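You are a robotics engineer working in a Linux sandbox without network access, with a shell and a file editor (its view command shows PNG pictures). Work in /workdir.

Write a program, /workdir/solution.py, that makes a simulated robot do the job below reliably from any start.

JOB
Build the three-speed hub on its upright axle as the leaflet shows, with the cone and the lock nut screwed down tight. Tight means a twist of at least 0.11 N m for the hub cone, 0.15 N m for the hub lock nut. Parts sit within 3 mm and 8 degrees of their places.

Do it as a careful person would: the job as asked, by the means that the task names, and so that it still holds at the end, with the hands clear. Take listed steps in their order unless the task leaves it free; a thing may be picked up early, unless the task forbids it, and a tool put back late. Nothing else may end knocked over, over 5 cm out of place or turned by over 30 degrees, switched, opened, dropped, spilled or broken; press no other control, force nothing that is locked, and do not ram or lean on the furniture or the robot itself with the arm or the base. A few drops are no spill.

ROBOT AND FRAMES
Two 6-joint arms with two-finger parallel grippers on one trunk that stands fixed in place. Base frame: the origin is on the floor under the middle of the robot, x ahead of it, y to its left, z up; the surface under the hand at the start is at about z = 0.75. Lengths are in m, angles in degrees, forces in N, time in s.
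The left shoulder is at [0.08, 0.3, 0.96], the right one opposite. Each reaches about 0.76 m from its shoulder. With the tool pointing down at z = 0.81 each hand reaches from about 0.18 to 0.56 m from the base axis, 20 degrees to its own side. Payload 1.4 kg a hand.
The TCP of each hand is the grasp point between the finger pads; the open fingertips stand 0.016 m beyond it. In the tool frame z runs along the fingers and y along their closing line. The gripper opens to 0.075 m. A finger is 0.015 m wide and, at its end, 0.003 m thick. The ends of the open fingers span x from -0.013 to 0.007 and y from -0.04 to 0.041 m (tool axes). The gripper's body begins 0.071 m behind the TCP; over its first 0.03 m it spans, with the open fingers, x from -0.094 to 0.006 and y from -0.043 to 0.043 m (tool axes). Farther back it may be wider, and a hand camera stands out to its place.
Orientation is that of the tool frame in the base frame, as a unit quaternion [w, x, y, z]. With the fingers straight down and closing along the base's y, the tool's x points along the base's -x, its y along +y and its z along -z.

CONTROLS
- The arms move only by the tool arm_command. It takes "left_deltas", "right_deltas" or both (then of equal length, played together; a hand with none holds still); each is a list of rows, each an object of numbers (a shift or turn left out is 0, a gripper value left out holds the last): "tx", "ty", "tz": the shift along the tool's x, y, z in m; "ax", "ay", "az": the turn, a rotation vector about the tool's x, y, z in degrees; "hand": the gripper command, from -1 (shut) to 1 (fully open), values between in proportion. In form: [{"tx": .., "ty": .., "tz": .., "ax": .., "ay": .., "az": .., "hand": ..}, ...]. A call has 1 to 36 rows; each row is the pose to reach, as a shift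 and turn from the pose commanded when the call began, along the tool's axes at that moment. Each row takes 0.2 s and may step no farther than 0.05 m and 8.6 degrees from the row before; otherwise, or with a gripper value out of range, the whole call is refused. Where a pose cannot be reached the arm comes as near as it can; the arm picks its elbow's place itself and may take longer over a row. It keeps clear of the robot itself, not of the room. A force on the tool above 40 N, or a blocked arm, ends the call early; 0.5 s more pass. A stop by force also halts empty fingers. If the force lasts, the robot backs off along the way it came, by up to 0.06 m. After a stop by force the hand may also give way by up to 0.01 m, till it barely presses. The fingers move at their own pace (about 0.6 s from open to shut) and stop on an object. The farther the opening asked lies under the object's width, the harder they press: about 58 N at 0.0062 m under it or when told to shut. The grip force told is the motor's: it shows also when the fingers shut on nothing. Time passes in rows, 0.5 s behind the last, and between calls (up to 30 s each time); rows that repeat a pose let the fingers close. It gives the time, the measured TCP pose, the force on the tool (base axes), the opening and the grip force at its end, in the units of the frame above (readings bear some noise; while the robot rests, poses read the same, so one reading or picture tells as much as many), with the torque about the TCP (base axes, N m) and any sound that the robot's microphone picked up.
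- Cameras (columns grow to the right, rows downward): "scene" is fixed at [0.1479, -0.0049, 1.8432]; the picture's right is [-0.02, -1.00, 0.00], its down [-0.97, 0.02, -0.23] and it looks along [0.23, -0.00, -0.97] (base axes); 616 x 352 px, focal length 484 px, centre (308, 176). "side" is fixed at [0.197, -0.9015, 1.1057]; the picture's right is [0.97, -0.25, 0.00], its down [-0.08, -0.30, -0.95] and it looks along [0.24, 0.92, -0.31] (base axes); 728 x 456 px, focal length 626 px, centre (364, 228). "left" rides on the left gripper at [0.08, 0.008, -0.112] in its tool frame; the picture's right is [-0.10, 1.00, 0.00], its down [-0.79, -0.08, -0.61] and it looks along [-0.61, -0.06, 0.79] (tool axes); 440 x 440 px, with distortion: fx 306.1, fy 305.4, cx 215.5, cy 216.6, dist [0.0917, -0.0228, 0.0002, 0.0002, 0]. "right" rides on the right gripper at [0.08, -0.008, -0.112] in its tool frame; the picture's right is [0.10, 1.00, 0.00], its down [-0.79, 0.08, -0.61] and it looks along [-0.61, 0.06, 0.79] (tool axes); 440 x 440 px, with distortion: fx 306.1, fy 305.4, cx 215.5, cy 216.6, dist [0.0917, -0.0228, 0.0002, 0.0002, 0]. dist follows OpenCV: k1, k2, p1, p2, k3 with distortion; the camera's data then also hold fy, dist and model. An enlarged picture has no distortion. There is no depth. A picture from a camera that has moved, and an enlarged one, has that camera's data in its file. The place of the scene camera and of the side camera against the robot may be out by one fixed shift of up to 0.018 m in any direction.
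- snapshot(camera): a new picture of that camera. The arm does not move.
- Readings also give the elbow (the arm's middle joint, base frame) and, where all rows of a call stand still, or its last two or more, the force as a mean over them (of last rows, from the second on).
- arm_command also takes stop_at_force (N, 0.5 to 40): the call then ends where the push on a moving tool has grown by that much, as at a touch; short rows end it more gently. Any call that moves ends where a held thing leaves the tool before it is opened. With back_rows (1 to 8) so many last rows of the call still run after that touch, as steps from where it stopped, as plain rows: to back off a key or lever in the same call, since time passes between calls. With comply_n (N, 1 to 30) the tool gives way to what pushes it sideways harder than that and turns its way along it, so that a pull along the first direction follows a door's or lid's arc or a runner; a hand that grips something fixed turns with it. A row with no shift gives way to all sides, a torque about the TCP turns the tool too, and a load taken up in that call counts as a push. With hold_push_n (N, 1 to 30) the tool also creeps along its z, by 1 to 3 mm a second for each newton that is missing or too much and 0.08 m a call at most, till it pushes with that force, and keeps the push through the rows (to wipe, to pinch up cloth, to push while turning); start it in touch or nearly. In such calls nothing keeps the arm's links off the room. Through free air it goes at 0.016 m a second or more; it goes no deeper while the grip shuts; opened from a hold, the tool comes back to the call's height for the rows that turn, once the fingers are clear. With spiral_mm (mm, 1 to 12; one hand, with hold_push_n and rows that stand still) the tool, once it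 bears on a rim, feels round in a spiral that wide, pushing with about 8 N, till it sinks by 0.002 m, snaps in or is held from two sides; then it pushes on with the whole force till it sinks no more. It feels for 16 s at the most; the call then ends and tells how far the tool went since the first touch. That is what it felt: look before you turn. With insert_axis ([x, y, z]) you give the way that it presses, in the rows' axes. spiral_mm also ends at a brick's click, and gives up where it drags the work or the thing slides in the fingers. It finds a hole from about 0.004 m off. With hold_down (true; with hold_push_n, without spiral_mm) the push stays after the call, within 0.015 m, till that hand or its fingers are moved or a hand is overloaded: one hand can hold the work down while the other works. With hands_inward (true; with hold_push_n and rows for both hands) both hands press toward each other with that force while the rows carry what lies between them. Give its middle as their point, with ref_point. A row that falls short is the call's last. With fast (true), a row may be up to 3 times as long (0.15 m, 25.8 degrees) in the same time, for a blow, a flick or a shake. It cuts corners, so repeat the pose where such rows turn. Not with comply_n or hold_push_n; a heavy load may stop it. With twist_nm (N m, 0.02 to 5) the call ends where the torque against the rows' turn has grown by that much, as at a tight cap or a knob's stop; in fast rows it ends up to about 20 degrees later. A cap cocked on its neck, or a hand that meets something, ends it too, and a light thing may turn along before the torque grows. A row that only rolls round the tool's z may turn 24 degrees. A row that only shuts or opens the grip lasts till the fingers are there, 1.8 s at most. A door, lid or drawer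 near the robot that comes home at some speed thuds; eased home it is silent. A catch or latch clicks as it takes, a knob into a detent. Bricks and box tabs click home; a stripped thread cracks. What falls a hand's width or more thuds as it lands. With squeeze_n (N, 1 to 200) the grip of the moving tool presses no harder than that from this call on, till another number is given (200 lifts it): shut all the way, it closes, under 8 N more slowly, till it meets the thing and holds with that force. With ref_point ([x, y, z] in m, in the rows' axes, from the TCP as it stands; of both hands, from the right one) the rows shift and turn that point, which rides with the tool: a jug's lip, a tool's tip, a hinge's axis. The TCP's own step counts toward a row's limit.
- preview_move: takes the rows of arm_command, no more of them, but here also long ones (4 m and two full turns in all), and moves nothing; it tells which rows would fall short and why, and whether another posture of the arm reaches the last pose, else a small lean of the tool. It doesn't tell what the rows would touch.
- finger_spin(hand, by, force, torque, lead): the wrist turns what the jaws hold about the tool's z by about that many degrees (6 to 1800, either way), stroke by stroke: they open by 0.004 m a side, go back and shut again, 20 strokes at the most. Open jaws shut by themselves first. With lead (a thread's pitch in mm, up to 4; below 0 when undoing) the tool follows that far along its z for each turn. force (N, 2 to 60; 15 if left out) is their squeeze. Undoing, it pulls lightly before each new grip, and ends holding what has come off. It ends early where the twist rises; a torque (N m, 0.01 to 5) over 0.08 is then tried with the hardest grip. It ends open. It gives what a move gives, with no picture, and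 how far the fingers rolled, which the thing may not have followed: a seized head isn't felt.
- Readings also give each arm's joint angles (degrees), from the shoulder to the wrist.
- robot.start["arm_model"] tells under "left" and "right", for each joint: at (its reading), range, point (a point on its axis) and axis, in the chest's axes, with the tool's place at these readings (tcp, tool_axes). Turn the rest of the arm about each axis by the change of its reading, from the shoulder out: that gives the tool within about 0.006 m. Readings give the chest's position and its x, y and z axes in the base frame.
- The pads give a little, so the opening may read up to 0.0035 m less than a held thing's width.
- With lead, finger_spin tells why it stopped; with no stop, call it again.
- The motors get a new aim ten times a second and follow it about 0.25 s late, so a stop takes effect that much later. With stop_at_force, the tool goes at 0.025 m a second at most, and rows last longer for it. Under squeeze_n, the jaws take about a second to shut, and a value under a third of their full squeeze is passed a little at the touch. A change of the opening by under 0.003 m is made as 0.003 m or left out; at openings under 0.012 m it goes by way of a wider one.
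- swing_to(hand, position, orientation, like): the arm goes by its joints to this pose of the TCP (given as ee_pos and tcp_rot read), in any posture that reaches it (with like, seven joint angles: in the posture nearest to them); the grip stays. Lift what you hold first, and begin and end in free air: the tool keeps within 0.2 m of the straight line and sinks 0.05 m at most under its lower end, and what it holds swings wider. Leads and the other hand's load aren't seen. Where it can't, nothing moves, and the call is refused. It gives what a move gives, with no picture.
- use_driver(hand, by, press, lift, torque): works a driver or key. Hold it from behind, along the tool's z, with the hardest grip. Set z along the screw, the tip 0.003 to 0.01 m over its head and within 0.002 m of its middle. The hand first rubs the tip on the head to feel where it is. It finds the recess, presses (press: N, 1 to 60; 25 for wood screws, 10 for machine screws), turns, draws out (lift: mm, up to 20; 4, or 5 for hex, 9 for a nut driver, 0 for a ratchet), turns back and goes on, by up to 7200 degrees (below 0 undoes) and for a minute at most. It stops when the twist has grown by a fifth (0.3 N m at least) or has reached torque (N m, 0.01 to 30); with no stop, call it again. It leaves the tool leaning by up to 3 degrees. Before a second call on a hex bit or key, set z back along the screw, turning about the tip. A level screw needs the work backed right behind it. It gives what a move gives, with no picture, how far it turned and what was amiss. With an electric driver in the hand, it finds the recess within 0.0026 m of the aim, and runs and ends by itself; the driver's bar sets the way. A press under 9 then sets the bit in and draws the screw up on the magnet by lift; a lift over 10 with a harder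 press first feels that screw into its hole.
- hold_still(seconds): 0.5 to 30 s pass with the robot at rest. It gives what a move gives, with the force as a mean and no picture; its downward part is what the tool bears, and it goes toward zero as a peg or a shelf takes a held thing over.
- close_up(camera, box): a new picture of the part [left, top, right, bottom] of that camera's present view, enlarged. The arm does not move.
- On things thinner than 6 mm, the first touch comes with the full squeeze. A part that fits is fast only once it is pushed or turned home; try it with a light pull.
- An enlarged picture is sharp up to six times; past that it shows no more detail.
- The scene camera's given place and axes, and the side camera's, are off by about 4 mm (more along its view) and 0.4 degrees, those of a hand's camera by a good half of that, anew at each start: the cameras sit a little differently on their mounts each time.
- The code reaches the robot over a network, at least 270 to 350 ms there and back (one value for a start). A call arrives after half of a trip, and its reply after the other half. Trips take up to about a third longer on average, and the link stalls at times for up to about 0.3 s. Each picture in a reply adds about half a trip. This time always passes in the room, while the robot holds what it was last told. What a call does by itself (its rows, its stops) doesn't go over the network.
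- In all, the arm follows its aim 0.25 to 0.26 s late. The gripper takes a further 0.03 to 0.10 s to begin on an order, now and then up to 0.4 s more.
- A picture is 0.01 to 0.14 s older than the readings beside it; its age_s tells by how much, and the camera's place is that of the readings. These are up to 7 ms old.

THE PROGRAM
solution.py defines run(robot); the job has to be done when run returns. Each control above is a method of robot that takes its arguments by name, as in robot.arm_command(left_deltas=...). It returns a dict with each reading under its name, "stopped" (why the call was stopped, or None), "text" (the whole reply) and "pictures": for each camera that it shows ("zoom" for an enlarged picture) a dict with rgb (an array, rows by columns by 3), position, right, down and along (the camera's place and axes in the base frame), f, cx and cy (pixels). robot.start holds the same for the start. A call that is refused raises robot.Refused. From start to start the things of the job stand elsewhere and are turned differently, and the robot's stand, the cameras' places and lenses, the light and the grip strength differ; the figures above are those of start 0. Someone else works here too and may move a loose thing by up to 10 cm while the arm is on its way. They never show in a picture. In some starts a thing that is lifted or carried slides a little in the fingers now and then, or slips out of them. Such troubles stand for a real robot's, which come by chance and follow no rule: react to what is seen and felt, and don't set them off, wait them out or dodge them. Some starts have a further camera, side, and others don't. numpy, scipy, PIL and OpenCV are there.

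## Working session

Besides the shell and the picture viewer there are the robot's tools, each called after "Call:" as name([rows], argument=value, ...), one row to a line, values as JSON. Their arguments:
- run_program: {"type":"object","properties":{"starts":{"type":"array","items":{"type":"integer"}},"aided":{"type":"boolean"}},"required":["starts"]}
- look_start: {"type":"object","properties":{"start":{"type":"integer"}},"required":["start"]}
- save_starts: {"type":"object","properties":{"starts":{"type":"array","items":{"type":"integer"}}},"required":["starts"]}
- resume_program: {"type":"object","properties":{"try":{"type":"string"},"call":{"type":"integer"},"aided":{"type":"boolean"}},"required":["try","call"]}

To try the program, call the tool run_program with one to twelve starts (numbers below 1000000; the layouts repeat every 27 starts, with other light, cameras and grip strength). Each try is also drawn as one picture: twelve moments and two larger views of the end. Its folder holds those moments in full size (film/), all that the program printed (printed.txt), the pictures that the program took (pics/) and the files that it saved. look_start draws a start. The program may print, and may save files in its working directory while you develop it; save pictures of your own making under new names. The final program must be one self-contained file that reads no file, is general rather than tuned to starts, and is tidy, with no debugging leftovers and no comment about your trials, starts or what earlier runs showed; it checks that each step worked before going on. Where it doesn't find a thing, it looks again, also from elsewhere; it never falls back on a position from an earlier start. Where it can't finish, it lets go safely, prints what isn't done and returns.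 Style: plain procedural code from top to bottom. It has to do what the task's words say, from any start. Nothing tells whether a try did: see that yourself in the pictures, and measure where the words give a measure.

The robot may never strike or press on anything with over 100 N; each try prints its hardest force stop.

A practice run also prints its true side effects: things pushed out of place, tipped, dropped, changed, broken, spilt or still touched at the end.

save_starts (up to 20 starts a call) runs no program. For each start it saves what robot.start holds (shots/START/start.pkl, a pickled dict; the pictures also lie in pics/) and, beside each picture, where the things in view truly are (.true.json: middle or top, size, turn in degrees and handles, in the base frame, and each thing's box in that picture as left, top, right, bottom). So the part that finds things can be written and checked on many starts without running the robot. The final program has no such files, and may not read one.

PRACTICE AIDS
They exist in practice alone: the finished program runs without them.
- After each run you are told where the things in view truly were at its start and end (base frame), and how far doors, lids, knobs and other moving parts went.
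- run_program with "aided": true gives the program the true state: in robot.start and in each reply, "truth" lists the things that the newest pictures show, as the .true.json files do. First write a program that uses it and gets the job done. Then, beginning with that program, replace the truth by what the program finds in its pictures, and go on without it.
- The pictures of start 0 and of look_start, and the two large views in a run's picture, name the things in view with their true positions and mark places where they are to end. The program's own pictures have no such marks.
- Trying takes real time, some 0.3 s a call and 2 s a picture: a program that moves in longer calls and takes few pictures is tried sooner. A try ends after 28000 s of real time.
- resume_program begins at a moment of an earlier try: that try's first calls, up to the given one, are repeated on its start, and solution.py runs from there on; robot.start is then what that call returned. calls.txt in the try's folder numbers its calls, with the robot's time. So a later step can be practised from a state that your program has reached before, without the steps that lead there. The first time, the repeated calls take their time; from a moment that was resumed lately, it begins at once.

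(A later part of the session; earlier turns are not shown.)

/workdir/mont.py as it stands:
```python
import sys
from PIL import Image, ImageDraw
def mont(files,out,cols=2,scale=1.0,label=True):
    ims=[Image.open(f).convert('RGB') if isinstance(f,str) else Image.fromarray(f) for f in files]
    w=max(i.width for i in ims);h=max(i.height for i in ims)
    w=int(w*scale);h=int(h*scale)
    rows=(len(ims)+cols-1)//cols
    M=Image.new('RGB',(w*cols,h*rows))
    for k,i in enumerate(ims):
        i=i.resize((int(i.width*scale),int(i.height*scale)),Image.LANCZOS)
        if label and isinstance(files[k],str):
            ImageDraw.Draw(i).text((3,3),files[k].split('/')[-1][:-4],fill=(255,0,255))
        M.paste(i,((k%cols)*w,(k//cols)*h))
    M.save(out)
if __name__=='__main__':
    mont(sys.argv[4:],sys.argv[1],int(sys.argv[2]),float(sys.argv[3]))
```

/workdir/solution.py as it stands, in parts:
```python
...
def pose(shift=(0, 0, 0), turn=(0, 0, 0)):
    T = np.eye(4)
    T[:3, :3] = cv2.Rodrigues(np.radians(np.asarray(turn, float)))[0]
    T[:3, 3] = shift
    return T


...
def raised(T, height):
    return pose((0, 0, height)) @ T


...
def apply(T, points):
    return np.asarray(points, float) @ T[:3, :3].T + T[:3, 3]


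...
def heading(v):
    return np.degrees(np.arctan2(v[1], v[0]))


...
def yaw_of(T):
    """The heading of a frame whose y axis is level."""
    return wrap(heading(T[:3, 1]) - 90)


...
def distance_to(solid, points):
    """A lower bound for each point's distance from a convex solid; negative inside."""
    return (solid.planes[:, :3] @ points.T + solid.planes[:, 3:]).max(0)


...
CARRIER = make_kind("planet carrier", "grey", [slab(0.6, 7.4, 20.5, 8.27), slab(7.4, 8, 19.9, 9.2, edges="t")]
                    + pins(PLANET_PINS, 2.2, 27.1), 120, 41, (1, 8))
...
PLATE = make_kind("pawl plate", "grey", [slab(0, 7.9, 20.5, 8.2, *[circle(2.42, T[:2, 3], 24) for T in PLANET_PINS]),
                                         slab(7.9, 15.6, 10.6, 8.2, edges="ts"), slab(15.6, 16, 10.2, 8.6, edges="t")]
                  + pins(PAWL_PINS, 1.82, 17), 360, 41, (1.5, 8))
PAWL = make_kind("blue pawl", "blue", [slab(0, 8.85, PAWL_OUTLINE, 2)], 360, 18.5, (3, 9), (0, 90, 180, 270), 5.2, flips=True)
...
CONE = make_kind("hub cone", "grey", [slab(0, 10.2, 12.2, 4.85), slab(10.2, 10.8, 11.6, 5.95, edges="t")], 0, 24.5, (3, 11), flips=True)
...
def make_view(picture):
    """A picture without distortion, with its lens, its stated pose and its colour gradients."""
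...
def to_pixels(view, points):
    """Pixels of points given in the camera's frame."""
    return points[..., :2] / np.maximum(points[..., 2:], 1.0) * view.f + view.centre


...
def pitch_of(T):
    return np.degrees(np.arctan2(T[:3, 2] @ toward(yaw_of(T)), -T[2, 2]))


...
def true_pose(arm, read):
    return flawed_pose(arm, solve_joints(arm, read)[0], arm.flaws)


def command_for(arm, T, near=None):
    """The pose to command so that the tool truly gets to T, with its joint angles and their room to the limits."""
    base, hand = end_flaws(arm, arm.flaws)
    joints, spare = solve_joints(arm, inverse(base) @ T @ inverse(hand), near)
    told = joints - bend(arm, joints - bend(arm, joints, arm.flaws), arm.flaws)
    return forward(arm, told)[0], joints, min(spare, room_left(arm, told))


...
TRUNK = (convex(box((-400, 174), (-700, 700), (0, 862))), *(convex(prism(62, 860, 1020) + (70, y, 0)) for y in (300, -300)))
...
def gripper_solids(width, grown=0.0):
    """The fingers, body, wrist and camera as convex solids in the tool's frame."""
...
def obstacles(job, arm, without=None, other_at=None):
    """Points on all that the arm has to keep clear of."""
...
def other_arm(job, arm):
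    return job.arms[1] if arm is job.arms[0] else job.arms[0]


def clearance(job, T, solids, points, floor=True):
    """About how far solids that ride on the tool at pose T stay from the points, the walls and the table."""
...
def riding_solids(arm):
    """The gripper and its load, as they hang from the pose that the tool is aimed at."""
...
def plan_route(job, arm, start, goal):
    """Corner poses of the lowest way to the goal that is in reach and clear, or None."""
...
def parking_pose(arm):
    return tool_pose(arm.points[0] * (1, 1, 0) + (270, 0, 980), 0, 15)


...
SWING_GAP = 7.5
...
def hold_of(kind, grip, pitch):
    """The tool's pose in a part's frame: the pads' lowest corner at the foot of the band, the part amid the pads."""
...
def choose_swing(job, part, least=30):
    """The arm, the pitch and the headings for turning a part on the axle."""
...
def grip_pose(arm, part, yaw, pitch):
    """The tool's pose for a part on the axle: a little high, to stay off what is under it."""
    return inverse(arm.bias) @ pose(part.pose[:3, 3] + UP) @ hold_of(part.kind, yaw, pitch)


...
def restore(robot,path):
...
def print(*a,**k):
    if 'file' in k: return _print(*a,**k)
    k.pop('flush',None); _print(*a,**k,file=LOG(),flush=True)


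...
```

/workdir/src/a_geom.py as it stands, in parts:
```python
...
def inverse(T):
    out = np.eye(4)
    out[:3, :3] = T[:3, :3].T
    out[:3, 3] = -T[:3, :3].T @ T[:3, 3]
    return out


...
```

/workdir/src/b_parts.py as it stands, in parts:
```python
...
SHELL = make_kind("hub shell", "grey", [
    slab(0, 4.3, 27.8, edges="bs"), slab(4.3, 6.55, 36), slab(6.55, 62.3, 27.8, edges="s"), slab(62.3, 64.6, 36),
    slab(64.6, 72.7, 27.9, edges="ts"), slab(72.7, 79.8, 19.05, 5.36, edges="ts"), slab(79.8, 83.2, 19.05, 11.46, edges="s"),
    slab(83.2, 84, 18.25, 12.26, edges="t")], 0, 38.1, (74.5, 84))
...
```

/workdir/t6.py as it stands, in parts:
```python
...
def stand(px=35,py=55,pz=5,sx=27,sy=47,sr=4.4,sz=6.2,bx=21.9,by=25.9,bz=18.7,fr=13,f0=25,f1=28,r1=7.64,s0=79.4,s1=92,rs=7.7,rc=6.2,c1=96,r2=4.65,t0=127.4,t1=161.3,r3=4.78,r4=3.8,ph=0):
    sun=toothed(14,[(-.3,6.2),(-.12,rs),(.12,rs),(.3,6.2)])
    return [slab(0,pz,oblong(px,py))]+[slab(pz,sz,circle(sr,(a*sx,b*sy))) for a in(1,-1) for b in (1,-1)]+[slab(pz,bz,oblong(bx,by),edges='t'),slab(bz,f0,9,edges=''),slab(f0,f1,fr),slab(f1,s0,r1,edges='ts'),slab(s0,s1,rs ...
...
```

```bash
cd /workdir && cat t41.py; cat > t50.py <<'EOF'
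import sys
exec(open('solution.py').read())
class Rf(Exception): pass
class R:
    Refused=Rf
    def preview_move(s,**k): return dict(text='')
for run,cp,kind in (('030_start11',8,CARRIER),('030_start15',8,CARRIER),('030_start19',12,PLATE),('030_start14',15,CONE)):
    r=R(); job=restore(r,f'runs/{run}/cp_{cp}.pkl')
    part=[p for p in job.parts if p.kind is kind][0]
    if not part.fitted: part.pose=raised(job.stand,133.6); part.fitted=True
    way=choose_swing(job,part); arm=way.arm
    print(run,'stand',job.stand[:2,3],arm.side,way.pitch,way.low,way.high,'aim',arm.aim[:3,3],yaw_of(arm.aim),pitch_of(arm.aim),file=sys.stdout)
    o=other_arm(job,arm); o.aim=parking_pose(o)
    arm.opening=arm.width=kind.width+2*SWING_GAP; arm.bias=np.eye(4)
    above=min(kind.height-kind.band[0]+8,14)
    for yaw in np.linspace(way.low,way.high,7):
        g=raised(grip_pose(arm,part,yaw,way.pitch),above)
        pts=obstacles(job,arm); so=riding_solids(arm)
        print('  yaw',round(yaw),'route',plan_route(job,arm,arm.aim,g) is not None,'spare',[round(command_for(arm,raised(g,z))[2],1) for z in (0,20,50,80)],'clear',[round(clearance(job,raised(g,z),so,pts),1) for z in (0,10,20,30,50,80)],file=sys.stdout)
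EOF
python3 t50.py
```

```text
exec(open('solution.py').read())
import builtins,sys,glob; print=builtins.print
class R:
    Refused=KeyError
    def preview_move(s,**k): return dict(text="")
def dry(path,verbose=False):
  job=restore(R(),path); job.tried=[]; out=[]; T0=time.time()
  for kind in ORDER:
    t=time.time(); parts=sorted(lying(job,kind),key=lambda p:-p.score); b={}; way=None
    for gap in (4,2.5,1.5):
        ways=[(w,p) for p in parts if (w:=choose_way(job,p,p.pose,b,gap))]
        if ways: way,part=min(ways,key=lambda o:o[0].cost); break
        for part in parts:
            if r:=choose_relay(job,part,b,gap):
                out.append(f'R:{kind.name}:{r.arm.side[0]}{r.pitch}'+('' if gap==4 else f' GAP{gap}')); part.pose=r.at; way=choose_way(job,part,part.pose,b); break
        if way: break
    if not way: out.append('NONE '+kind.name); job.parts=[p for p in job.parts if not parts or p is not parts[0]]; continue
    if way.gap<4: out.append(f'GAP{way.gap} '+kind.name)
    if verbose: print(kind.name[:9],way.arm.side[0],way.pitch,way.grip,round(way.yaw),round(way.cost,1),round(time.time()-t,1),end=' | ')
    base,seats=free_pins(job,kind)
    if base is not None:
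        turn,seat=base_turn(job,kind,way.yaw,way.grip)
        if abs(turn)>6: set_pose(job,base,base.pose@spin(turn)); sw=choose_swing(job,base)
        part.base,part.seat=base,seat; part.pose=base.pose@seat
    else: part.pose=over_seat(job,kind,way.yaw,way.grip,SEATS[kind.name])
    part.fitted=True
    if kind.name in TWISTS: sw=choose_swing(job,part); out.append('%s%d:%d'%(sw.arm.side[0],sw.pitch,sw.high-sw.low))
  print(path.split('/')[1],round(time.time()-T0),*out,sep=' | ',flush=True)
if __name__=='__main__':
  for path in sys.argv[1:]: dry(path)
030_start11 stand [497.03  -7.43] right 35 -41.262413388296714 108.73758661170328 aim [ 328.98 -126.17 1021.97] 33.79420220372481 32.0
  yaw -41 route False spare [np.float64(15.0), np.float64(9.5), -90.0, -90.0] clear [np.float64(7.5), np.float64(8.6), np.float64(11.4), np.float64(13.8), np.float64(23.3), np.float64(23.3)]
  yaw -16 route True spare [np.float64(45.1), np.float64(41.2), np.float64(35.0), np.float64(28.0)] clear [np.float64(7.3), np.float64(7.3), np.float64(11.7), np.float64(13.3), np.float64(23.2), np.float64(23.2)]
  yaw 9 route True spare [np.float64(59.8), np.float64(57.4), np.float64(52.1), np.float64(45.8)] clear [np.float64(6.9), np.float64(6.9), np.float64(11.5), np.float64(16.5), np.float64(22.8), np.float64(22.8)]
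  yaw 34 route True spare [np.float64(64.0), np.float64(61.7), np.float64(57.5), np.float64(51.3)] clear [np.float64(7.6), np.float64(10.1), np.float64(12.7), np.float64(17.7), np.float64(22.9), np.float64(22.9)]
  yaw 59 route True spare [np.float64(60.0), np.float64(57.6), np.float64(52.3), np.float64(45.9)] clear [np.float64(7.6), np.float64(11.6), np.float64(11.6), np.float64(14.2), np.float64(22.8), np.float64(22.8)]
  yaw 84 route True spare [np.float64(45.3), np.float64(41.4), np.float64(35.1), np.float64(28.1)] clear [np.float64(7.5), np.float64(9.8), np.float64(11.4), np.float64(14.5), np.float64(22.8), np.float64(22.8)]
  yaw 109 route False spare [np.float64(15.1), np.float64(9.6), -90.0, -90.0] clear [np.float64(6.8), np.float64(6.8), np.float64(11.7), np.float64(13.9), np.float64(23.2), np.float64(23.2)]
030_start15 stand [447.98  33.8 ] right 35 -34.27080271836181 115.72919728163819 aim [ 299.79 -108.31 1020.37] 40.69881809996778 32.0
  yaw -34 route False spare [np.float64(20.3), np.float64(15.9), np.float64(8.0), -90.0] clear [np.float64(7.6), np.float64(11.8), np.float64(12.2), np.float64(16.6), np.float64(23.3), np.float64(23.3)]
  yaw -9 route True spare [np.float64(47.9), np.float64(44.1), np.float64(38.0), np.float64(31.4)] clear [np.float64(7.6), np.float64(7.7), np.float64(12.5), np.float64(17.7), np.float64(23.1), np.float64(23.1)]
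  yaw 16 route True spare [np.float64(64.4), np.float64(60.5), np.float64(54.5), np.float64(48.3)] clear [np.float64(7.4), np.float64(7.4), np.float64(10.8), np.float64(14.2), np.float64(23.1), np.float64(23.1)]
  yaw 41 route True spare [np.float64(69.8), np.float64(66.0), np.float64(60.0), np.float64(53.8)] clear [np.float64(7.5), np.float64(8.2), np.float64(11.1), np.float64(14.4), np.float64(23.1), np.float64(23.1)]
  yaw 66 route True spare [np.float64(64.9), np.float64(61.0), np.float64(55.0), np.float64(48.7)] clear [np.float64(6.6), np.float64(6.6), np.float64(11.3), np.float64(13.8), np.float64(23.0), np.float64(23.0)]
  yaw 91 route True spare [np.float64(48.8), np.float64(45.0), np.float64(38.8), np.float64(32.2)] clear [np.float64(7.2), np.float64(7.3), np.float64(12.0), np.float64(17.2), np.float64(23.3), np.float64(23.3)]
  yaw 116 route False spare [np.float64(21.5), np.float64(17.2), np.float64(9.5), np.float64(-2.2)] clear [np.float64(7.5), np.float64(10.6), np.float64(12.2), np.float64(16.9), np.float64(23.2), np.float64(23.2)]
030_start19 stand [489.64   0.38] right 25 -35.02935708753205 104.97064291246795 aim [ 330.92 -121.92 1016.34] 34.98631398829343 32.0
  yaw -35 route False spare [np.float64(8.5), -90.0, -90.0, -90.0] clear [np.float64(7.3), np.float64(9.3), np.float64(14.4), np.float64(22.7), np.float64(23.3), np.float64(24.7)]
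  yaw -12 route True spare [np.float64(29.4), np.float64(24.7), np.float64(14.7), -90.0] clear [np.float64(7.6), np.float64(7.8), np.float64(14.6), np.float64(21.6), np.float64(23.3), np.float64(24.8)]
  yaw 12 route True spare [np.float64(39.5), np.float64(35.5), np.float64(27.9), np.float64(16.7)] clear [np.float64(7.7), np.float64(11.5), np.float64(14.5), np.float64(22.3), np.float64(23.2), np.float64(24.9)]
  yaw 35 route True spare [np.float64(42.2), np.float64(38.5), np.float64(31.3), np.float64(21.4)] clear [np.float64(7.7), np.float64(13.4), np.float64(18.1), np.float64(22.6), np.float64(23.3), np.float64(24.7)]
  yaw 58 route True spare [np.float64(39.1), np.float64(35.1), np.float64(27.4), np.float64(16.1)] clear [np.float64(7.6), np.float64(13.8), np.float64(15.4), np.float64(21.7), np.float64(23.1), np.float64(25.1)]
  yaw 82 route True spare [np.float64(28.9), np.float64(24.1), np.float64(13.4), -90.0] clear [np.float64(7.6), np.float64(10.8), np.float64(14.7), np.float64(22.2), np.float64(23.2), np.float64(24.7)]
  yaw 105 route False spare [np.float64(5.9), -90.0, -90.0, -90.0] clear [np.float64(7.7), np.float64(9.2), np.float64(14.7), np.float64(22.3), np.float64(23.3), np.float64(25.1)]
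030_start14 stand [489.46  42.42] left 25 -105.93884007890077 44.061159921099225 aim [ 318.83  153.48 1019.66] -30.938840078900768 32.0
  yaw -106 route False spare [np.float64(2.2), -90.0, -90.0, -90.0] clear [np.float64(7.7), np.float64(12.6), np.float64(15.0), np.float64(18.3), np.float64(36.1), np.float64(63.3)]
  yaw -81 route True spare [np.float64(23.2), np.float64(18.0), np.float64(8.2), -90.0] clear [np.float64(7.7), np.float64(12.8), np.float64(15.1), np.float64(18.2), np.float64(36.1), np.float64(63.3)]
  yaw -56 route True spare [np.float64(34.8), np.float64(30.1), np.float64(22.3), np.float64(12.2)] clear [np.float64(7.6), np.float64(12.7), np.float64(15.0), np.float64(18.2), np.float64(36.1), np.float64(63.3)]
  yaw -31 route True spare [np.float64(38.6), np.float64(34.1), np.float64(26.6), np.float64(17.4)] clear [np.float64(7.6), np.float64(12.6), np.float64(15.0), np.float64(18.2), np.float64(36.1), np.float64(63.3)]
  yaw -6 route True spare [np.float64(34.9), np.float64(30.2), np.float64(22.4), np.float64(12.3)] clear [np.float64(7.7), np.float64(12.8), np.float64(15.0), np.float64(18.1), np.float64(36.1), np.float64(63.3)]
  yaw 19 route True spare [np.float64(23.4), np.float64(18.2), np.float64(8.5), -90.0] clear [np.float64(7.7), np.float64(12.7), np.float64(15.1), np.float64(18.3), np.float64(36.1), np.float64(63.2)]
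  yaw 44 route False spare [np.float64(2.6), -90.0, -90.0, -90.0] clear [np.float64(7.6), np.float64(12.6), np.float64(15.0), np.float64(18.3), np.float64(36.2), np.float64(63.4)]
```

```bash
cd /workdir && awk '/CHECKPOINT 15/{f=1} f' runs/030_start13/log.txt | grep -E "stroke|hub hub|swing|Trouble|grip|call|lower|line up" | cut -c1-230 | head -70
```

```text
CHECKPOINT 15 call 1126 t 1538.8
1147 1568 line up [2.38 0.14 -12.06 0.7 -0.47 -0.]
1152 1576 line up [1.29 -1.21 -1.14 -0.27 -0.13 0.]
1157 1584 line up [0.08 -0.01 -0.94 -0.19 -0.07 0.]
1162 1590 lower 155.9 [-0.3 0.1 162.3 0.8] [0.7 0.9 162.1 2.8] [0.5 0.7 160.4 1.1] [0.6 0.8 160. 5.1] [-0.8 -0.2 154.9 2.8]
1168 1596 lower 130 [0. 0.2 146.7 -0.5] [-0.3 0.7 139.5 2.3] [0.4 -0.2 133.5 2.1] [0.2 0.1 133.4 3.1] [0.2 0.3 133.5 6.5] [0.2 0.4 133.3 6.7]
1176 1606 hub hub cone [0.01 0.08 133.75 0.67 16.74] [0.03 0.16 -0.29] [0.62 0.61]
1177 1606 hub hub cone [0.13 -0.11 133.66 0.45 16.74] [-0.14 -0.04 -0.33] [0.65 0.56]
1177 1606 swing right 25 -38.27 111.73
1182 1618 hub hub cone [-0.16 0.3 133.73 0.51 16.74] [0.45 -0.16 -1.82] [0.58 0.65]
1189 1627 grip 23.9 28.2 [0.02, -0.05, 0.0]
1190 1633 stroke -150.09 [0.06, 0.05, 0.09] [-1.8, -3.3, -0.5] 23.6 [1.96 -2.11 -0.57 -0.2 -0.12 0.04] None
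1192 1634 hub hub cone [0.38 0.1 133.22 0.91 -133.35] [1.03 0.72 -0.76] [0.54 0.64]
1196 1644 grip 23.2 28.8 [-0.04, 0.05, 0.0]
1197 1650 stroke -149.78 [-0.01, 0.07, 0.08] [0.2, -1.1, -0.4] 23.2 [2.05 -1.44 1.07 0.35 -0.3 0.04] None
1199 1651 hub hub cone [0.27 0.02 132.82 0.44 76.87] [0.83 0.73 -0.85] [0.54 0.59]
1202 1660 grip 22.9 33.9 [-0.1, 0.04, -0.01]
1203 1665 stroke -150.08 [0.2, -0.06, 0.09] [-9.1, -11.0, 0.0] 22.9 [1.81 -1.1 0.69 0.09 -0.1 -0.14] None
1205 1667 hub hub cone [0.11 -0.08 132.35 0.73 -73.22] [0.34 1.04 -0.6] [0.57 0.64]
1207 1674 grip 23.6 28.3 [0.01, 0.06, -0.04]
1208 1680 stroke -150.19 [0.02, -0.02, 0.1] [6.2, 6.4, 0.7] 22.9 [2.34 -1.14 -1.88 0.24 -0.26 0.02] None
1210 1682 hub hub cone [0.12 0.02 132.11 0.25 136.59] [1.2 0.33 -1.02] [0.54 0.59]
1212 1689 grip 23.2 29.2 [-0.1, -0.01, -0.03]
1213 1695 stroke -149.99 [0.11, -0.02, 0.09] [-8.3, -9.3, -0.5] 22.9 [3.4 -2.54 1.17 -0.07 -0.66 -0.24] None
1215 1696 hub hub cone [0.2 0.05 131.62 0.55 -13.4] [1.14 0.57 -0.71] [0.57 0.62]
1218 1705 grip 23.6 28.8 [-0.05, 0.05, 0.0]
1219 1710 stroke -149.71 [-0.02, 0.0, 0.06] [-4.1, -4.6, -0.6] 22.9 [1.35 -0.93 -0.48 0.13 -0.46 0.25] None
1221 1712 hub hub cone [0.27 -0.01 131.29 0.19 -163.1] [1.65 0.75 -1.11] [0.6 0.65]
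1223 1719 grip 23.6 28.6 [0.02, -0.01, -0.02]
1224 1725 stroke -149.73 [0.01, -0.03, 0.07] [3.2, 1.6, -0.4] 22.9 [2.7 -0.88 1.14 0.18 -0.48 0.04] None
1226 1726 hub hub cone [0.23 -0.06 130.92 0.2 47.17] [1.7 0.12 -1.29] [0.63 0.64]
1228 1734 grip 23.2 28.3 [-0.04, -0.05, -0.03]
1229 1739 stroke -150.2 [0.06, -0.04, 0.05] [-6.0, -8.1, 0.0] 22.9 [3.8 -2.6 0.89 -0.07 -0.66 -0.24] None
1231 1741 hub hub cone [0.2 -0.07 130.47 0.07 -103.03] [1.49 0.39 -1.] [0.56 0.63]
1233 1748 grip 23.2 28.5 [-0.04, -0.02, -0.01]
1234 1754 stroke -150.09 [0.09, -0.04, 0.03] [-5.2, -6.5, 0.7] 22.9 [3.31 -2.11 1.71 -0.12 -0.76 -0.12] None
1236 1755 hub hub cone [0.12 -0. 129.98 0.51 106.88] [0.42 0.59 -0.53] [0.54 0.61]
1238 1763 grip 23.2 28.3 [-0.01, -0.08, -0.04]
   [call 1239 arm_command] stopped=stopped in row 19 (right hand): the torque grew by the amount asked; the commanded pose is now the measured one []
1239 1769 stroke -134.85 [0.0, 0.03, -0.07] [3.7, 3.3, 2.4] 22.9 [0. 0. 0. 0. 0. 0.] stopped in row 19 (right hand): the torque grew by the amount asked; the commanded pose is now the measured one
1241 1771 hub hub cone [0.17 -0.02 129.81 0.17 -27.97] [0.9 1.95 -1.17] [0.56 0.76]
1244 1779 grip 23.6 27.9 [0.05, -0.19, -0.05]
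   [call 1245 arm_command] stopped=stopped in row 6 (right hand): the torque grew by the amount asked; the commanded pose is now the measured one []
1245 1781 stroke -25.9 [-0.01, 0.03, -0.09] [-4.8, -2.5, 0.1] 22.9 [0. 0. 0. 0. 0. 0.] stopped in row 6 (right hand): the torque grew by the amount asked; the commanded pose is now the measured one
1247 1782 hub hub cone [0.02 0.18 129.87 0.51 -53.87] [-0.13 1.47 -1.25] [0.54 0.67]
1250 1788 grip 23.9 28.9 [-0.04, 0.0, 0.09]
   [call 1251 arm_command] stopped=stopped in row 6 (right hand): the torque grew by the amount asked; the commanded pose is now the measured one []
1251 1790 stroke -28.0 [-0.04, -0.03, -0.12] [6.6, 4.9, 0.4] 22.9 [0. 0. 0. 0. 0. 0.] stopped in row 6 (right hand): the torque grew by the amount asked; the commanded pose is now the measured one
1253 1791 hub hub cone [-0.02 0.23 129.78 0.63 -81.86] [-0.32 1.69 -1.18] [0.54 0.66]
1255 1796 grip 23.9 27.6 [-0.07, 0.01, -0.02]
   [call 1256 arm_command] stopped=stopped in row 6 (right hand): the torque grew by the amount asked; the commanded pose is now the measured one []
1256 1798 stroke -26.14 [0.05, -0.21, -0.09] [-8.1, -5.0, -0.8] 22.9 [0. 0. 0. 0. 0. 0.] stopped in row 6 (right hand): the torque grew by the amount asked; the commanded pose is now the measured one
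1258 1799 hub hub cone [-0.01 0.15 129.88 0.48 -108.] [-0.04 1.44 -1.34] [0.54 0.69]
1261 1804 grip 23.9 28.2 [0.03, -0.1, 0.01]
   [call 1262 arm_command] stopped=stopped in row 6 (right hand): the torque grew by the amount asked; the commanded pose is now the measured one []
1262 1807 stroke -27.2 [0.06, 0.08, -0.06] [-1.8, -1.5, -0.3] 22.9 [0. 0. 0. 0. 0. 0.] stopped in row 6 (right hand): the torque grew by the amount asked; the commanded pose is now the measured one
1264 1808 hub hub cone [-0.01 0.12 129.92 0.32 -135.21] [0.46 1.31 -1.35] [0.54 0.67]
1267 1813 grip 23.6 28.6 [0.03, -0.08, 0.0]
   [call 1268 arm_command] stopped=stopped in row 6 (right hand): the torque grew by the amount asked; the commanded pose is now the measured one []
1268 1816 stroke -26.14 [0.03, 0.01, -0.14] [-10.1, -7.5, -2.8] 22.9 [0. 0. 0. 0. 0. 0.] stopped in row 6 (right hand): the torque grew by the amount asked; the commanded pose is now the measured one
1270 1817 hub hub cone [0. 0.15 129.89 0.45 -161.35] [-0.11 1.64 -1.2] [0.56 0.69]
1272 1821 grip 23.6 28.4 [-0.01, 0.11, 0.0]
   [call 1273 arm_command] stopped=stopped in row 6 (right hand): the torque grew by the amount asked; the commanded pose is now the measured one []
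1273 1823 stroke -25.83 [-0.02, -0.07, -0.1] [-6.3, -3.5, 0.4] 22.9 [0. 0. 0. 0. 0. 0.] stopped in row 6 (right hand): the torque grew by the amount asked; the commanded pose is now the measured one
1275 1824 hub hub cone [0.02 0.13 129.91 0.27 172.82] [-0.35 2.5 -1.39] [0.55 0.7]
1278 1830 grip 23.9 28.6 [0.01, 0.01, 0.04]
   [call 1279 arm_command] stopped=stopped in row 6 (right hand): the torque grew by the amount asked; the commanded pose is now the measured one []
1279 1832 stroke -26.45 [0.02, -0.02, -0.08] [-3.1, -1.8, 0.8] 22.9 [0. 0. 0. 0. 0. 0.] stopped in row 6 (right hand): the torque grew by the amount asked; the commanded pose is now the measured one
1281 1833 hub hub cone [0.04 0.38 129.72 0.68 146.38] [-0.4 1.77 -1.28] [0.54 0.64]
1284 1838 grip 23.9 27.7 [0.02, -0.1, -0.06]
```

```bash
cd /workdir && awk '/CHECKPOINT 15/{f=1} f' runs/030_start13/log.txt | grep -nE "Trouble" | head; awk '/CHECKPOINT 15/{f=1} f' runs/030_start13/log.txt | grep -B14 -m1 -A22 "fingers missed" | cut -c1-200; grep -h "stroke" runs/030_start{37,12,17,20}/log.txt runs/027*/log.txt | grep "torque grew" | awk '{print int($4)}' | sort -n | uniq -c | awk '{printf "%s:%s ",$2,$1}'
```

```text
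192:Trouble: the hub cone does not come tight.
371:Trouble: the hub cone does not come tight.
550:Trouble: the hub cone does not come tight.
560:Trouble: the fingers missed the hub cone.
739:Trouble: the hub cone does not come tight.
918:Trouble: the hub cone does not come tight.
1097:Trouble: the hub cone does not come tight.
1276:Trouble: the hub cone does not come tight.
1286:Trouble: the fingers missed the hub cone.
1296:Trouble: the fingers missed the hub cone.
   [call 1825 arm_command] stopped=stopped in row 6 (right hand): the torque grew by the amount asked; the commanded pose is now the measured one []
1825 2642 stroke -26.43 [0.02, 0.11, -0.03] [-1.9, 0.1, 0.2] 22.9 [0. 0. 0. 0. 0. 0.] stopped in row 6 (right hand): the torque grew by the amount asked; the commanded pose is now the measured one
1827 2643 hub hub cone [0.01 0.18 129.86 0.51 68.71] [0.35 1.29 -1.41] [0.54 0.7]
1828 2645 adrift right True [-0.12 -0.61 -1.38 -0.17 0.33 -0.01]
Trouble: the hub cone does not come tight.
1834 2655 anchor right stand 0.82 [-1.24 0.69 -0.38 -0.06 0.04 0.07]
1837 2660 anchor left stand 0.81 [-0.17 0.45 -0.38 0.04 0.02 -0.03]
1838 2660 hub hub cone [-0.02 0.16 129.8 0.5 68.71] [0.03 0.03 -0.28] [0.63 0.69]
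1839 2660 hub hub cone [0.05 -0.01 129.55 0.27 68.71] [-0.09 0.02 -0.31] [0.58 0.59]
1839 2660 swing right 25 -38.26 111.74
1844 2673 hub hub cone [-0.16 0.35 129.81 0.27 68.71] [-0.13 0.68 -2.1] [0.54 0.72]
1846 2676 steer [0.8 2.8 -5.] [-1.7 -0.4 -0.9] [-0.8 0. 2.4 0.1 0.1 0.]
1850 2680 steer [-1.1 -0.7 1.5] [0.1 0.1 3.5] [0.9 0.1 3.] [-1.5 -1. -4.9 -0.1 0.4 0.1]
1851 2682 grip 9.6 33.2 [0.28, -0.41, -0.08]
Trouble: the fingers missed the hub cone.
1858 2695 anchor right stand 0.82 [-1.27 1.18 -0.68 -0.04 0.07 0.06]
1861 2700 anchor left stand 0.82 [-0.54 -0.08 -0.59 -0. 0.02 -0.1]
1862 2700 hub hub cone [-0.05 0.15 129.83 0.61 68.71] [0.01 -0. -0.28] [0.63 0.71]
1863 2700 hub hub cone [0.06 -0.05 129.56 0.33 68.71] [-0.08 -0.01 -0.36] [0.58 0.6]
1863 2700 swing right 25 -38.26 111.74
1868 2713 hub hub cone [-0.1 0.25 129.89 0.31 68.71] [0.08 0.46 -2.19] [0.54 0.73]
1869 2714 steer [0.4 2.2 -2.6] [-0.2 -0.1 -0.7] [-0.2 -0.1 -0.7 0.1 -0.2 -0.]
1873 2719 steer [-1.6 -1.3 -0.5] [1.5 0.2 5.] [-1.9 -0.4 -2.6] [1.4 0.2 2.4 -0. 0. 0.]
1874 2721 grip 23.6 29.2 [0.03, -0.04, -0.01]
   [call 1875 arm_command] stopped=stopped in row 6 (right hand): the torque grew by the amount asked; the commanded pose is now the measured one []
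1875 2724 stroke -26.2 [-0.01, 0.03, -0.03] [-2.8, -0.9, -0.3] 22.9 [0. 0. 0. 0. 0. 0.] stopped in row 6 (right hand): the torque grew by the amount asked; the commanded pose is now the measured one
1877 2725 hub hub cone [-0.01 0.21 129.87 0.41 42.51] [0.5 1.16 -1.57] [0.54 0.7]
1879 2728 steer [1.2 -1.5 -2.] [-0.2 0.9 -0.9] [-0.2 0.9 -0.9 -0.5 -0.1 0.3]
1880 2730 grip 23.9 27.6 [-0.08, 0.0, -0.01]
   [call 1881 arm_command] stopped=stopped in row 6 (right hand): the torque grew by the amount asked; the commanded pose is now the measured one []
1881 2732 stroke -26.23 [-0.01, 0.06, -0.05] [-2.5, -1.1, -1.7] 22.9 [0. 0. 0. 0. 0. 0.] stopped in row 6 (right hand): the torque grew by the amount asked; the commanded pose is now the measured one
1883 2734 hub hub cone [0.02 0.23 129.83 0.43 16.28] [0.56 0.77 -1.52] [0.55 0.68]
1885 2737 steer [0.6 0.2 -2.4] [0.7 0. 0.] [0.7 0. 0. 0.3 -0.1 -0.3]
1886 2739 grip 23.6 28.0 [0.11, -0.22, 0.02]
   [call 1887 arm_command] stopped=stopped in row 6 (right hand): the torque grew by the amount asked; the commanded pose is now the measured one []
1887 2741 stroke -26.37 [0.02, 0.12, -0.09] [-2.1, -1.1, -0.5] 22.9 [0. 0. 0. 0. 0. 0.] stopped in row 6 (right hand): the torque grew by the amount asked; the commanded pose is now the measured one
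1889 2743 hub hub cone [0.03 0.22 129.84 0.5 -10.09] [0.15 1.2 -1.21] [0.54 0.65]
-147:1 -133:1 -130:1 -128:1 -127:1 -125:1 -121:1 -119:1 -118:1 -114:1 -112:1 -105:1 -96:1 -71:1 -47:1 -27:2 -26:3 -25:5 -24:2 -22:2 -21:1 -20:1 -18:2 -16:1 -13:4 -12:1 -11:2 -8:1 -7:1 -6:2 -5:3 -4:6 -2:1 
```

```bash
cd /workdir && awk '/CHECKPOINT 10/{f=1} /CHECKPOINT 13/{f=0} f' runs/030_start13/log.txt | cut -c1-200 | grep -B12 -A6 -E "Trouble" | head -90
```

```text
CHECKPOINT 10 call 693 t 945.9
694 946 preview right [299.49 -4.31 767.49] -45.68 30.0 5 right hand would fall short: row 3, 4, 5 (row 3: the arm would meet the other arm; short by 0.023 m and 11.0 degrees; another posture of the a
695 946 preview right [299.15 -3.97 767.23] -45.68 35.0 5 right hand would fall short: row 3, 4, 5 (row 3: the arm would meet the other arm; short by 0.026 m and 12.0 degrees; no clear posture reaches
696 946 preview left [300.13 -3.78 767.49] -55.68 30.0 3 every row is in reach
697 946 preview left [299.49 -4.31 767.49] -45.68 30.0 3 every row is in reach
697 946 WAY pawl plate left 30 280 4.0 -18.31 1.83
698 946 hub planet carrier [0.19 -0.38 71.84 0.24 -52.21] [0.23 0.02 -0.07] [0.62 0.78]
703 958 look left pawl plate 0.74 [1.4 -0.51 0.31 0. 0. 120.11]
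Trouble: the pawl plate lies otherwise than thought.
707 966 preview right [300.88 -4.82 767.8] -45.57 30.0 6 every row is in reach
708 966 preview right [300.55 -4.48 767.54] -45.57 35.0 6 right hand would fall short: row 6 (row 6: the arm would meet the robot's body; short by 0.038 m and 0.0 degrees; no clear posture reaches the
709 966 preview left [300.88 -4.82 767.8] -45.57 30.0 5 every row is in reach
710 966 preview left [301.09 -5.03 767.94] -45.57 25.0 5 every row is in reach
711 966 preview left [301.25 -3.9 767.54] -55.57 35.0 5 every row is in reach
712 966 preview left [300.55 -4.48 767.54] -45.57 35.0 5 every row is in reach
--
800 1086 look right blue pawl 0.83 [-0.09 0.24 0.01 -0.25 -0.05 0.02]
801 1088 width 6.8 57.7
803 1090 hand right blue pawl 0.76 [-0.18 0.02 0.24 -0.05 -0.56 -1.27]
814 1110 lower -3 [0.2 0.7 26.8 0.5] [-0.7 0.1 18.7 2.] [0.1 0.2 11.5 0.6] [-0.1 0.6 4.3 1.8] [-0.4 0.4 0.2 0.8] [0.1 -0. -0.3 3.7] [0.2 0.2 -0.3 5.3] [0.2 0.5 -0.5 5.]
818 1114 look right blue pawl 0.86 [0.65 0.91 1.18 0.11 0. -0.91]
819 1114 preview right [335.3 12.3 770.17] 13.72 30.0 5 every row is in reach
820 1114 preview right [335.65 12.39 770.31] 13.72 25.0 5 every row is in reach
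821 1114 preview right [334.78 12.18 769.91] 13.72 35.0 5 every row is in reach
822 1114 preview left [335.3 12.3 770.17] 13.72 30.0 5 left hand would fall short: row 1, 2, 3, 4, 5 (row 1: the arm would meet the other arm; short by 0.004 m and 0.0 degrees; no clear posture reache
823 1114 preview left [335.65 12.39 770.31] 13.72 25.0 5 left hand would fall short: row 1, 2, 3, 4, 5 (row 1: the arm would meet the other arm; short by 0.004 m and 0.0 degrees; no clear posture reac
824 1114 preview left [334.78 12.18 769.91] 13.72 35.0 5 left hand would fall short: row 1, 2, 3, 4, 5 (row 1: the arm would meet the other arm; short by 0.004 m and 0.0 degrees; no clear posture reac
824 1114 WAY blue pawl right 30 90 4.0 16.75 2.44
Trouble: the left arm has no clear way.
828 1125 preview right [335.3 12.3 770.17] 13.72 30.0 5 every row is in reach
829 1125 preview right [335.65 12.39 770.31] 13.72 25.0 5 every row is in reach
830 1125 preview right [334.78 12.18 769.91] 13.72 35.0 5 every row is in reach
831 1125 preview left [335.3 12.3 770.17] 13.72 30.0 5 every row is in reach
832 1125 preview left [335.65 12.39 770.31] 13.72 25.0 5 every row is in reach
833 1125 preview left [334.78 12.18 769.91] 13.72 35.0 5 every row is in reach
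--
927 1265 stroke -25.32 [0.11, -0.05, 0.03] [-9.1, -7.6, -0.3] 40.3 [1.6 -0.26 -0.19 0.25 -0.06 0.13] None
929 1266 hub pawl plate [0.03 -0.05 91.24 0.19 12.17] [1.11 0.95 -0.83] [0.65 0.6]
930 1268 adrift right False [-1.62 -1.01 -6.62 -0.33 0.63 0.39]
936 1281 look right blue pawl 0.93 [-1.3 3.21 0.45 0.34 -0.1 -0.74]
938 1284 steer [-0.8 5.7 -6.2] [-0.5 0.6 -0.2] [-1.3 -1.3 0.4 -0.1 0.1 -0.2]
942 1289 steer [-2.3 -2.4 -6.1] [-2.1 -2.5 -5.6] [-2. -2.2 -5.5] [-1.8 -2.3 -5.1 -0.8 0.5 0.4]
943 1289 look right blue pawl 0.92 [-0.01 0.3 -1. 0.15 -0.08 0.37]
946 1293 steer [-1.8 -2. -6.1] [-2. -1.7 -5.5] [-1.7 -2.2 -5.5] [-1.7 -2. -5.1 -1.2 -0. 0.5]
947 1293 look right blue pawl 0.91 [-0.36 -0.09 -0.86 0.16 -0.13 -0.03]
950 1297 steer [-2.1 -2.1 -6.] [-2. -2. -5.5] [-2.1 -2.2 -5.2] [-2. -2.1 -5.1 -0.7 0.2 0.4]
951 1297 look right blue pawl 0.91 [0.01 -0.2 -0.93 0.09 -0.14 -0.02]
952 1299 width 0.0 40.1
Trouble: the blue pawl was missed by the fingers.
953 1301 adrift right False [17.38 18.13 31.64 4.96 -2.09 -1.16]
   [call 955 arm_command] stopped=stopped in row 4 (right hand): the arm was blocked; the commanded pose is now the measured one []
959 1311 adrift right True [-1.29 -2.64 -1.94 -0.28 0.39 0.11]
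965 1322 scan left [261. 182. 999.] 24 [180. -495. 885. 475.] [array([738., -21., 750.])] 1947
966 1322 identify blue pawl 0.81 | lock nut 0.15 |
966 1322 FOUND blue pawl [344.19 7.99] 44.95 0.81
```

```bash
cd /workdir && grep -nE "^(8[2-9][0-9]|9[0-9][0-9]) " runs/030_start13/log.txt | grep -E "WAY|preview|RELAY" | cut -c1-200 | tail -32; sed -n '/^9[345][0-9]/p' runs/030_start13/calls.txt | head -40 | cut -c1-200
```

```text
483:820 1114 preview right [335.65 12.39 770.31] 13.72 25.0 5 every row is in reach
484:821 1114 preview right [334.78 12.18 769.91] 13.72 35.0 5 every row is in reach
485:822 1114 preview left [335.3 12.3 770.17] 13.72 30.0 5 left hand would fall short: row 1, 2, 3, 4, 5 (row 1: the arm would meet the other arm; short by 0.004 m and 0.0 degrees; no clear posture re
486:823 1114 preview left [335.65 12.39 770.31] 13.72 25.0 5 left hand would fall short: row 1, 2, 3, 4, 5 (row 1: the arm would meet the other arm; short by 0.004 m and 0.0 degrees; no clear posture 
487:824 1114 preview left [334.78 12.18 769.91] 13.72 35.0 5 left hand would fall short: row 1, 2, 3, 4, 5 (row 1: the arm would meet the other arm; short by 0.004 m and 0.0 degrees; no clear posture 
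488:824 1114 WAY blue pawl right 30 90 4.0 16.75 2.44
490:828 1125 preview right [335.3 12.3 770.17] 13.72 30.0 5 every row is in reach
491:829 1125 preview right [335.65 12.39 770.31] 13.72 25.0 5 every row is in reach
492:830 1125 preview right [334.78 12.18 769.91] 13.72 35.0 5 every row is in reach
493:831 1125 preview left [335.3 12.3 770.17] 13.72 30.0 5 every row is in reach
494:832 1125 preview left [335.65 12.39 770.31] 13.72 25.0 5 every row is in reach
495:833 1125 preview left [334.78 12.18 769.91] 13.72 35.0 5 every row is in reach
496:833 1125 WAY blue pawl right 30 90 4.0 16.75 2.44
518:874 1183 RELAY blue pawl left 20 270 4.0 [336.32 7.74] None
529:904 1223 WAY blue pawl right 30 90 4.0 16.75 6.9
560:966 1322 WAY blue pawl right 25 90 4.0 16.75 4.35
930 1268.0 s arm_command
931 1269.0 s swing_to
932 1273.3 s arm_command
933 1274.3 s swing_to
934 1275.7 s arm_command
935 1280.9 s arm_command
936 1281.2 s close_up
937 1283.1 s arm_command
938 1284.1 s arm_command
939 1285.3 s arm_command
940 1286.5 s arm_command
941 1287.7 s arm_command
942 1288.9 s arm_command
943 1289.2 s close_up
944 1290.6 s arm_command
945 1291.8 s arm_command
946 1293.0 s arm_command
947 1293.3 s close_up
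948 1294.8 s arm_command
949 1296.0 s arm_command
950 1297.2 s arm_command
951 1297.5 s close_up
952 1299.2 s arm_command
953 1300.8 s arm_command
954 1301.8 s swing_to
955 1303.3 s arm_command
956 1304.9 s arm_command
957 1307.1 s arm_command
958 1309.1 s arm_command
959 1310.7 s arm_command
```

```bash
cd /workdir && ls runs/030_start13/ | grep -E "n09[345]" ; python3 mont.py /tmp/m.png 3 0.8 runs/030_start13/n0936_look.jpg runs/030_start13/n0943_look.jpg runs/030_start13/n0951_look.jpg; cat > t51.py <<'EOF'
import sys
exec(open('solution.py').read())
import builtins; print=builtins.print
class R:
    Refused=KeyError
    def preview_move(s,**k): return dict(text="")
job=restore(R(),'runs/030_start13/cp_12.pkl')
print(job.stand[:3,3],heading(job.stand[:,0]))
for p in job.parts:
    if not p.fitted: print(p.kind.name,p.pose[:3,3].round(),round(heading(p.pose[:,0])))
arm=job.arms[0]
at=pose((336.32,7.74,750),(0,0,-45))
T=at@hold_of(PAWL,90,30)
print(T[:3,3],yaw_of(T))
for k,s in enumerate(gripper_solids(26.5)): print(k,distance_to(TRUNK[0],apply(T,s.corners)).min().round(1),apply(T,s.corners)[:,2].min().round(1))
print(command_for(arm,T)[1:])
EOF
python3 t51.py
```

```text
n0936_look.jpg
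n0943_look.jpg
n0947_look.jpg
n0951_look.jpg
[450.54  -8.59 750.  ] -0.46455715458986924
green spacer [429. -87. 750.] 0
small ball cage [562.  38. 750.] 0
blue pawl [353. 101. 750.] 57
hub shell [ 274. -140.  750.] 0
hub cone [ 542. -282.  750.] 0
lock nut [ 455. -263.  750.] 39
[336.73   0.8  768.99] 45.0
0 140.1 752.1
1 122.1 776.4
2 109.4 800.6
3 106.2 819.7
4 164.2 752.1
5 154.3 776.4
6 146.5 800.6
7 143.3 819.7
8 97.7 819.5
9 89.6 823.9
10 103.5 861.5
11 55.4 827.7
12 42.4 814.5
(array([ 47.79,  31.34, 119.65,  -0.57,  90.82,   2.76]), np.float64(55.35103757540034))
```

View /tmp/m.png

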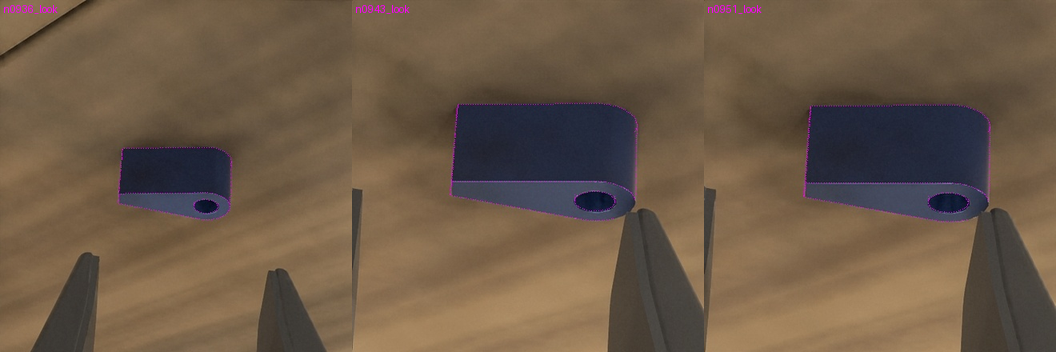

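```bash
cd /workdir && cat >> t51.py <<'EOF'
sh=[p for p in job.parts if p.kind is SHELL][0]
pts=apply(sh.pose,SHELL.studs)
for k,s in enumerate(gripper_solids(26.5)): print(k,distance_to(s,apply(inverse(T),pts)).min().round(1),end='; ')
print()
print(apply(T,gripper_solids(26.5)[12].corners).round())
print(apply(T,gripper_solids(26.5)[11].corners).round())
EOF
python3 t51.py | tail -18; grep "hub shell" runs/030_start13/log.txt | head -5 | cut -c1-160; ls runs/030_start13 | grep -v "^n[0-9]" | head -40; grep -n "def studs" -A14 src/a_geom.py; grep -n "def distance_to" -A8 src/a_geom.py
```

```text
(array([ 47.79,  31.34, 119.65,  -0.57,  90.82,   2.76]), np.float64(55.35103757540034))
0 77.9; 1 64.7; 2 64.7; 3 64.7; 4 77.9; 5 64.6; 6 64.6; 7 64.6; 8 62.6; 9 62.6; 10 80.6; 11 10.0; 12 1.4; 
[[ 251. -113.  845.]
 [ 266.  -98.  837.]
 [ 223.  -85.  845.]
 [ 238.  -70.  837.]
 [ 245. -120.  823.]
 [ 260. -105.  815.]
 [ 216.  -91.  823.]
 [ 231.  -76.  815.]]
[[ 304.  -51.  893.]
 [ 312.  -43.  873.]
 [ 285.  -32.  893.]
 [ 293.  -23.  873.]
 [ 249. -107.  848.]
 [ 257.  -98.  828.]
 [ 229.  -87.  848.]
 [ 238.  -79.  828.]]
90 116 identify hub shell 0.73 | lock nut 0.30 |
90 116 FOUND hub shell [273.76 -139.61] -0.0 0.73
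1010 1384 WAY hub shell right 30 40 4.0 16.75 1.25
1013 1391 look right hub shell 0.7 [1.47 0.19 -0.71 0.22 -0.15 -0.]
1017 1395 look right hub shell 0.71 [0.08 -0.13 0. 0.24 -0.2 -0.]
calls.txt
cp_0.pkl
cp_1.pkl
cp_10.pkl
cp_11.pkl
cp_12.pkl
cp_13.pkl
cp_14.pkl
cp_15.pkl
cp_2.pkl
cp_3.pkl
cp_4.pkl
cp_5.pkl
cp_6.pkl
cp_7.pkl
cp_8.pkl
cp_9.pkl
film
film.png
log.txt
pics
printed.txt
solution.py
131:def studs(shape):
132-    """Points on a shape's outside, to keep clear of."""
133-    return np.array([(x, y, z) for piece in shape for x, y in along_loop(piece["loops"][0], 3)[0]
134-                     for z in np.linspace(piece["high"], piece["low"], 1 + int(np.ceil((piece["high"] - piece["low"] - 1.2) / 5)))])
135-
136-
137-def edge_points(shape, eye, spacing):
138-    """Points along a shape's edges and contours as seen from eye, with their directions."""
139-    points, directions = [np.zeros((0, 3))], [np.zeros((0, 3))]
140-    for piece in shape:
141-        for loop in piece["loops"]:
142-            flat, ahead = along_loop(loop, spacing)
143-            side = unit(np.roll(loop, -1, 0) - loop)
144-            for mark, z in (("b", piece["low"]), ("t", piece["high"])):
145-                if mark in piece["edges"]:
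197:def distance_to(solid, points):
198-    """A lower bound for each point's distance from a convex solid; negative inside."""
199-    return (solid.planes[:, :3] @ points.T + solid.planes[:, 3:]).max(0)
200-
201-
202-def behind(solid, points, eye):
203-    """Which points have the convex solid between them and the eye."""
204-    height = solid.planes[:, :3] @ points.T + solid.planes[:, 3:]
205-    rate = solid.planes[:, :3] @ eye[:, None] + solid.planes[:, 3:] - height
```

```bash
cd /workdir && ls runs/030_start13/pics | wc -l; ls runs/030_start13/pics | grep -v zoom | head -30; ls runs/030_start13/film; grep -n "def make_view" -A22 src/c_vision.py
```

```text
1570
000_left.json
000_left.png
000_right.json
000_right.png
000_scene.json
000_scene.png
000_side.json
000_side.png
008_right.json
008_right.png
012_right.json
012_right.png
016_right.json
016_right.png
019_right.json
019_right.png
023_right.json
023_right.png
027_right.json
027_right.png
030_right.json
030_right.png
034_right.json
034_right.png
038_right.json
038_right.png
043_left.json
043_left.png
047_left.json
047_left.png
00_0s.png
01_102s.png
02_259s.png
03_496s.png
04_836s.png
05_1268s.png
06_1928s.png
07_2499s.png
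08_3072s.png
09_3585s.png
10_4402s.png
11_5151s.png
6:def make_view(picture):
7-    """A picture without distortion, with its lens, its stated pose and its colour gradients."""
8-    rgb, f, centre = picture["rgb"], picture["f"], np.array([picture["cx"], picture["cy"]]) - 0.5
9-    if "dist" in picture:
10-        lens = np.array([[f, 0, centre[0]], [0, picture["fy"], centre[1]], [0, 0, 1]])
11-        plain = np.array([[f, 0, centre[0]], [0, f, centre[1]], [0, 0, 1]])
12-        maps = cv2.initUndistortRectifyMap(lens, np.asarray(picture["dist"], float), None, plain, rgb.shape[1::-1], cv2.CV_32FC1)
13-        rgb = cv2.remap(rgb, *maps, cv2.INTER_LINEAR, borderMode=cv2.BORDER_REPLICATE)
14-    stated = np.eye(4)
15-    stated[:3, :3] = Rotation.from_matrix(np.c_[picture["right"], picture["down"], picture["along"]]).as_matrix()
16-    stated[:3, 3] = np.asarray(picture["position"]) * 1000
17-    tone = np.log(cv2.GaussianBlur(rgb.astype(np.float32), (0, 0), 0.9) + 20)
18-    grey = tone.mean(2, keepdims=True)
19-    tone = grey + 2.0 * (tone - grey)
20-    slopes = [cv2.Sobel(tone, cv2.CV_32F, *d, ksize=3) / 8 for d in ((1, 0), (0, 1))]
21-    tensor = np.dstack([(slopes[0] * slopes[0]).mean(2), (slopes[0] * slopes[1]).mean(2), (slopes[1] * slopes[1]).mean(2)])
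22-    return SimpleNamespace(rgb=rgb, f=f, centre=centre, stated=stated, tensor=tensor)
23-
24-
25-def to_pixels(view, points):
26-    """Pixels of points given in the camera's frame."""
27-    return points[..., :2] / np.maximum(points[..., 2:], 1.0) * view.f + view.centre
28-
```

```bash
cd /workdir && cat > t52.py <<'EOF'
import sys,json
exec(open('solution.py').read())
import builtins; print=builtins.print
class R:
    Refused=KeyError
r=R(); job=restore(r,'runs/030_start13/cp_0.pkl')
outs=[]
for cam in ('side','scene'):
    pic=r.start['pictures'][cam]; v=make_view(pic)
    arm=job.arms[0]; T=true_pose(arm,arm.home)
    S=5
    im=cv2.resize((255*(v.rgb/255.)**0.6).astype(np.uint8),None,fx=S,fy=S,interpolation=cv2.INTER_CUBIC)
    allp=[]
    for s in gripper_solids(75)[8:]:
        p=(to_pixels(v,apply(inverse(v.stated)@T,s.corners))+0.5)*S
        cv2.polylines(im,[cv2.convexHull(p.astype(np.int32))],True,(255,0,255),1)
    p=(to_pixels(v,apply(inverse(v.stated)@T,np.array([[40,0,-90.]])))[0]+0.5)*S
    x,y=p.astype(int); h=400
    outs.append(cv2.copyMakeBorder(im,h,h,h,h,0)[y:y+2*h,x:x+2*h])
cv2.imwrite('/tmp/m.png',np.hstack(outs)[...,::-1])
EOF
python3 t52.py
```

```text
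(no output)
```

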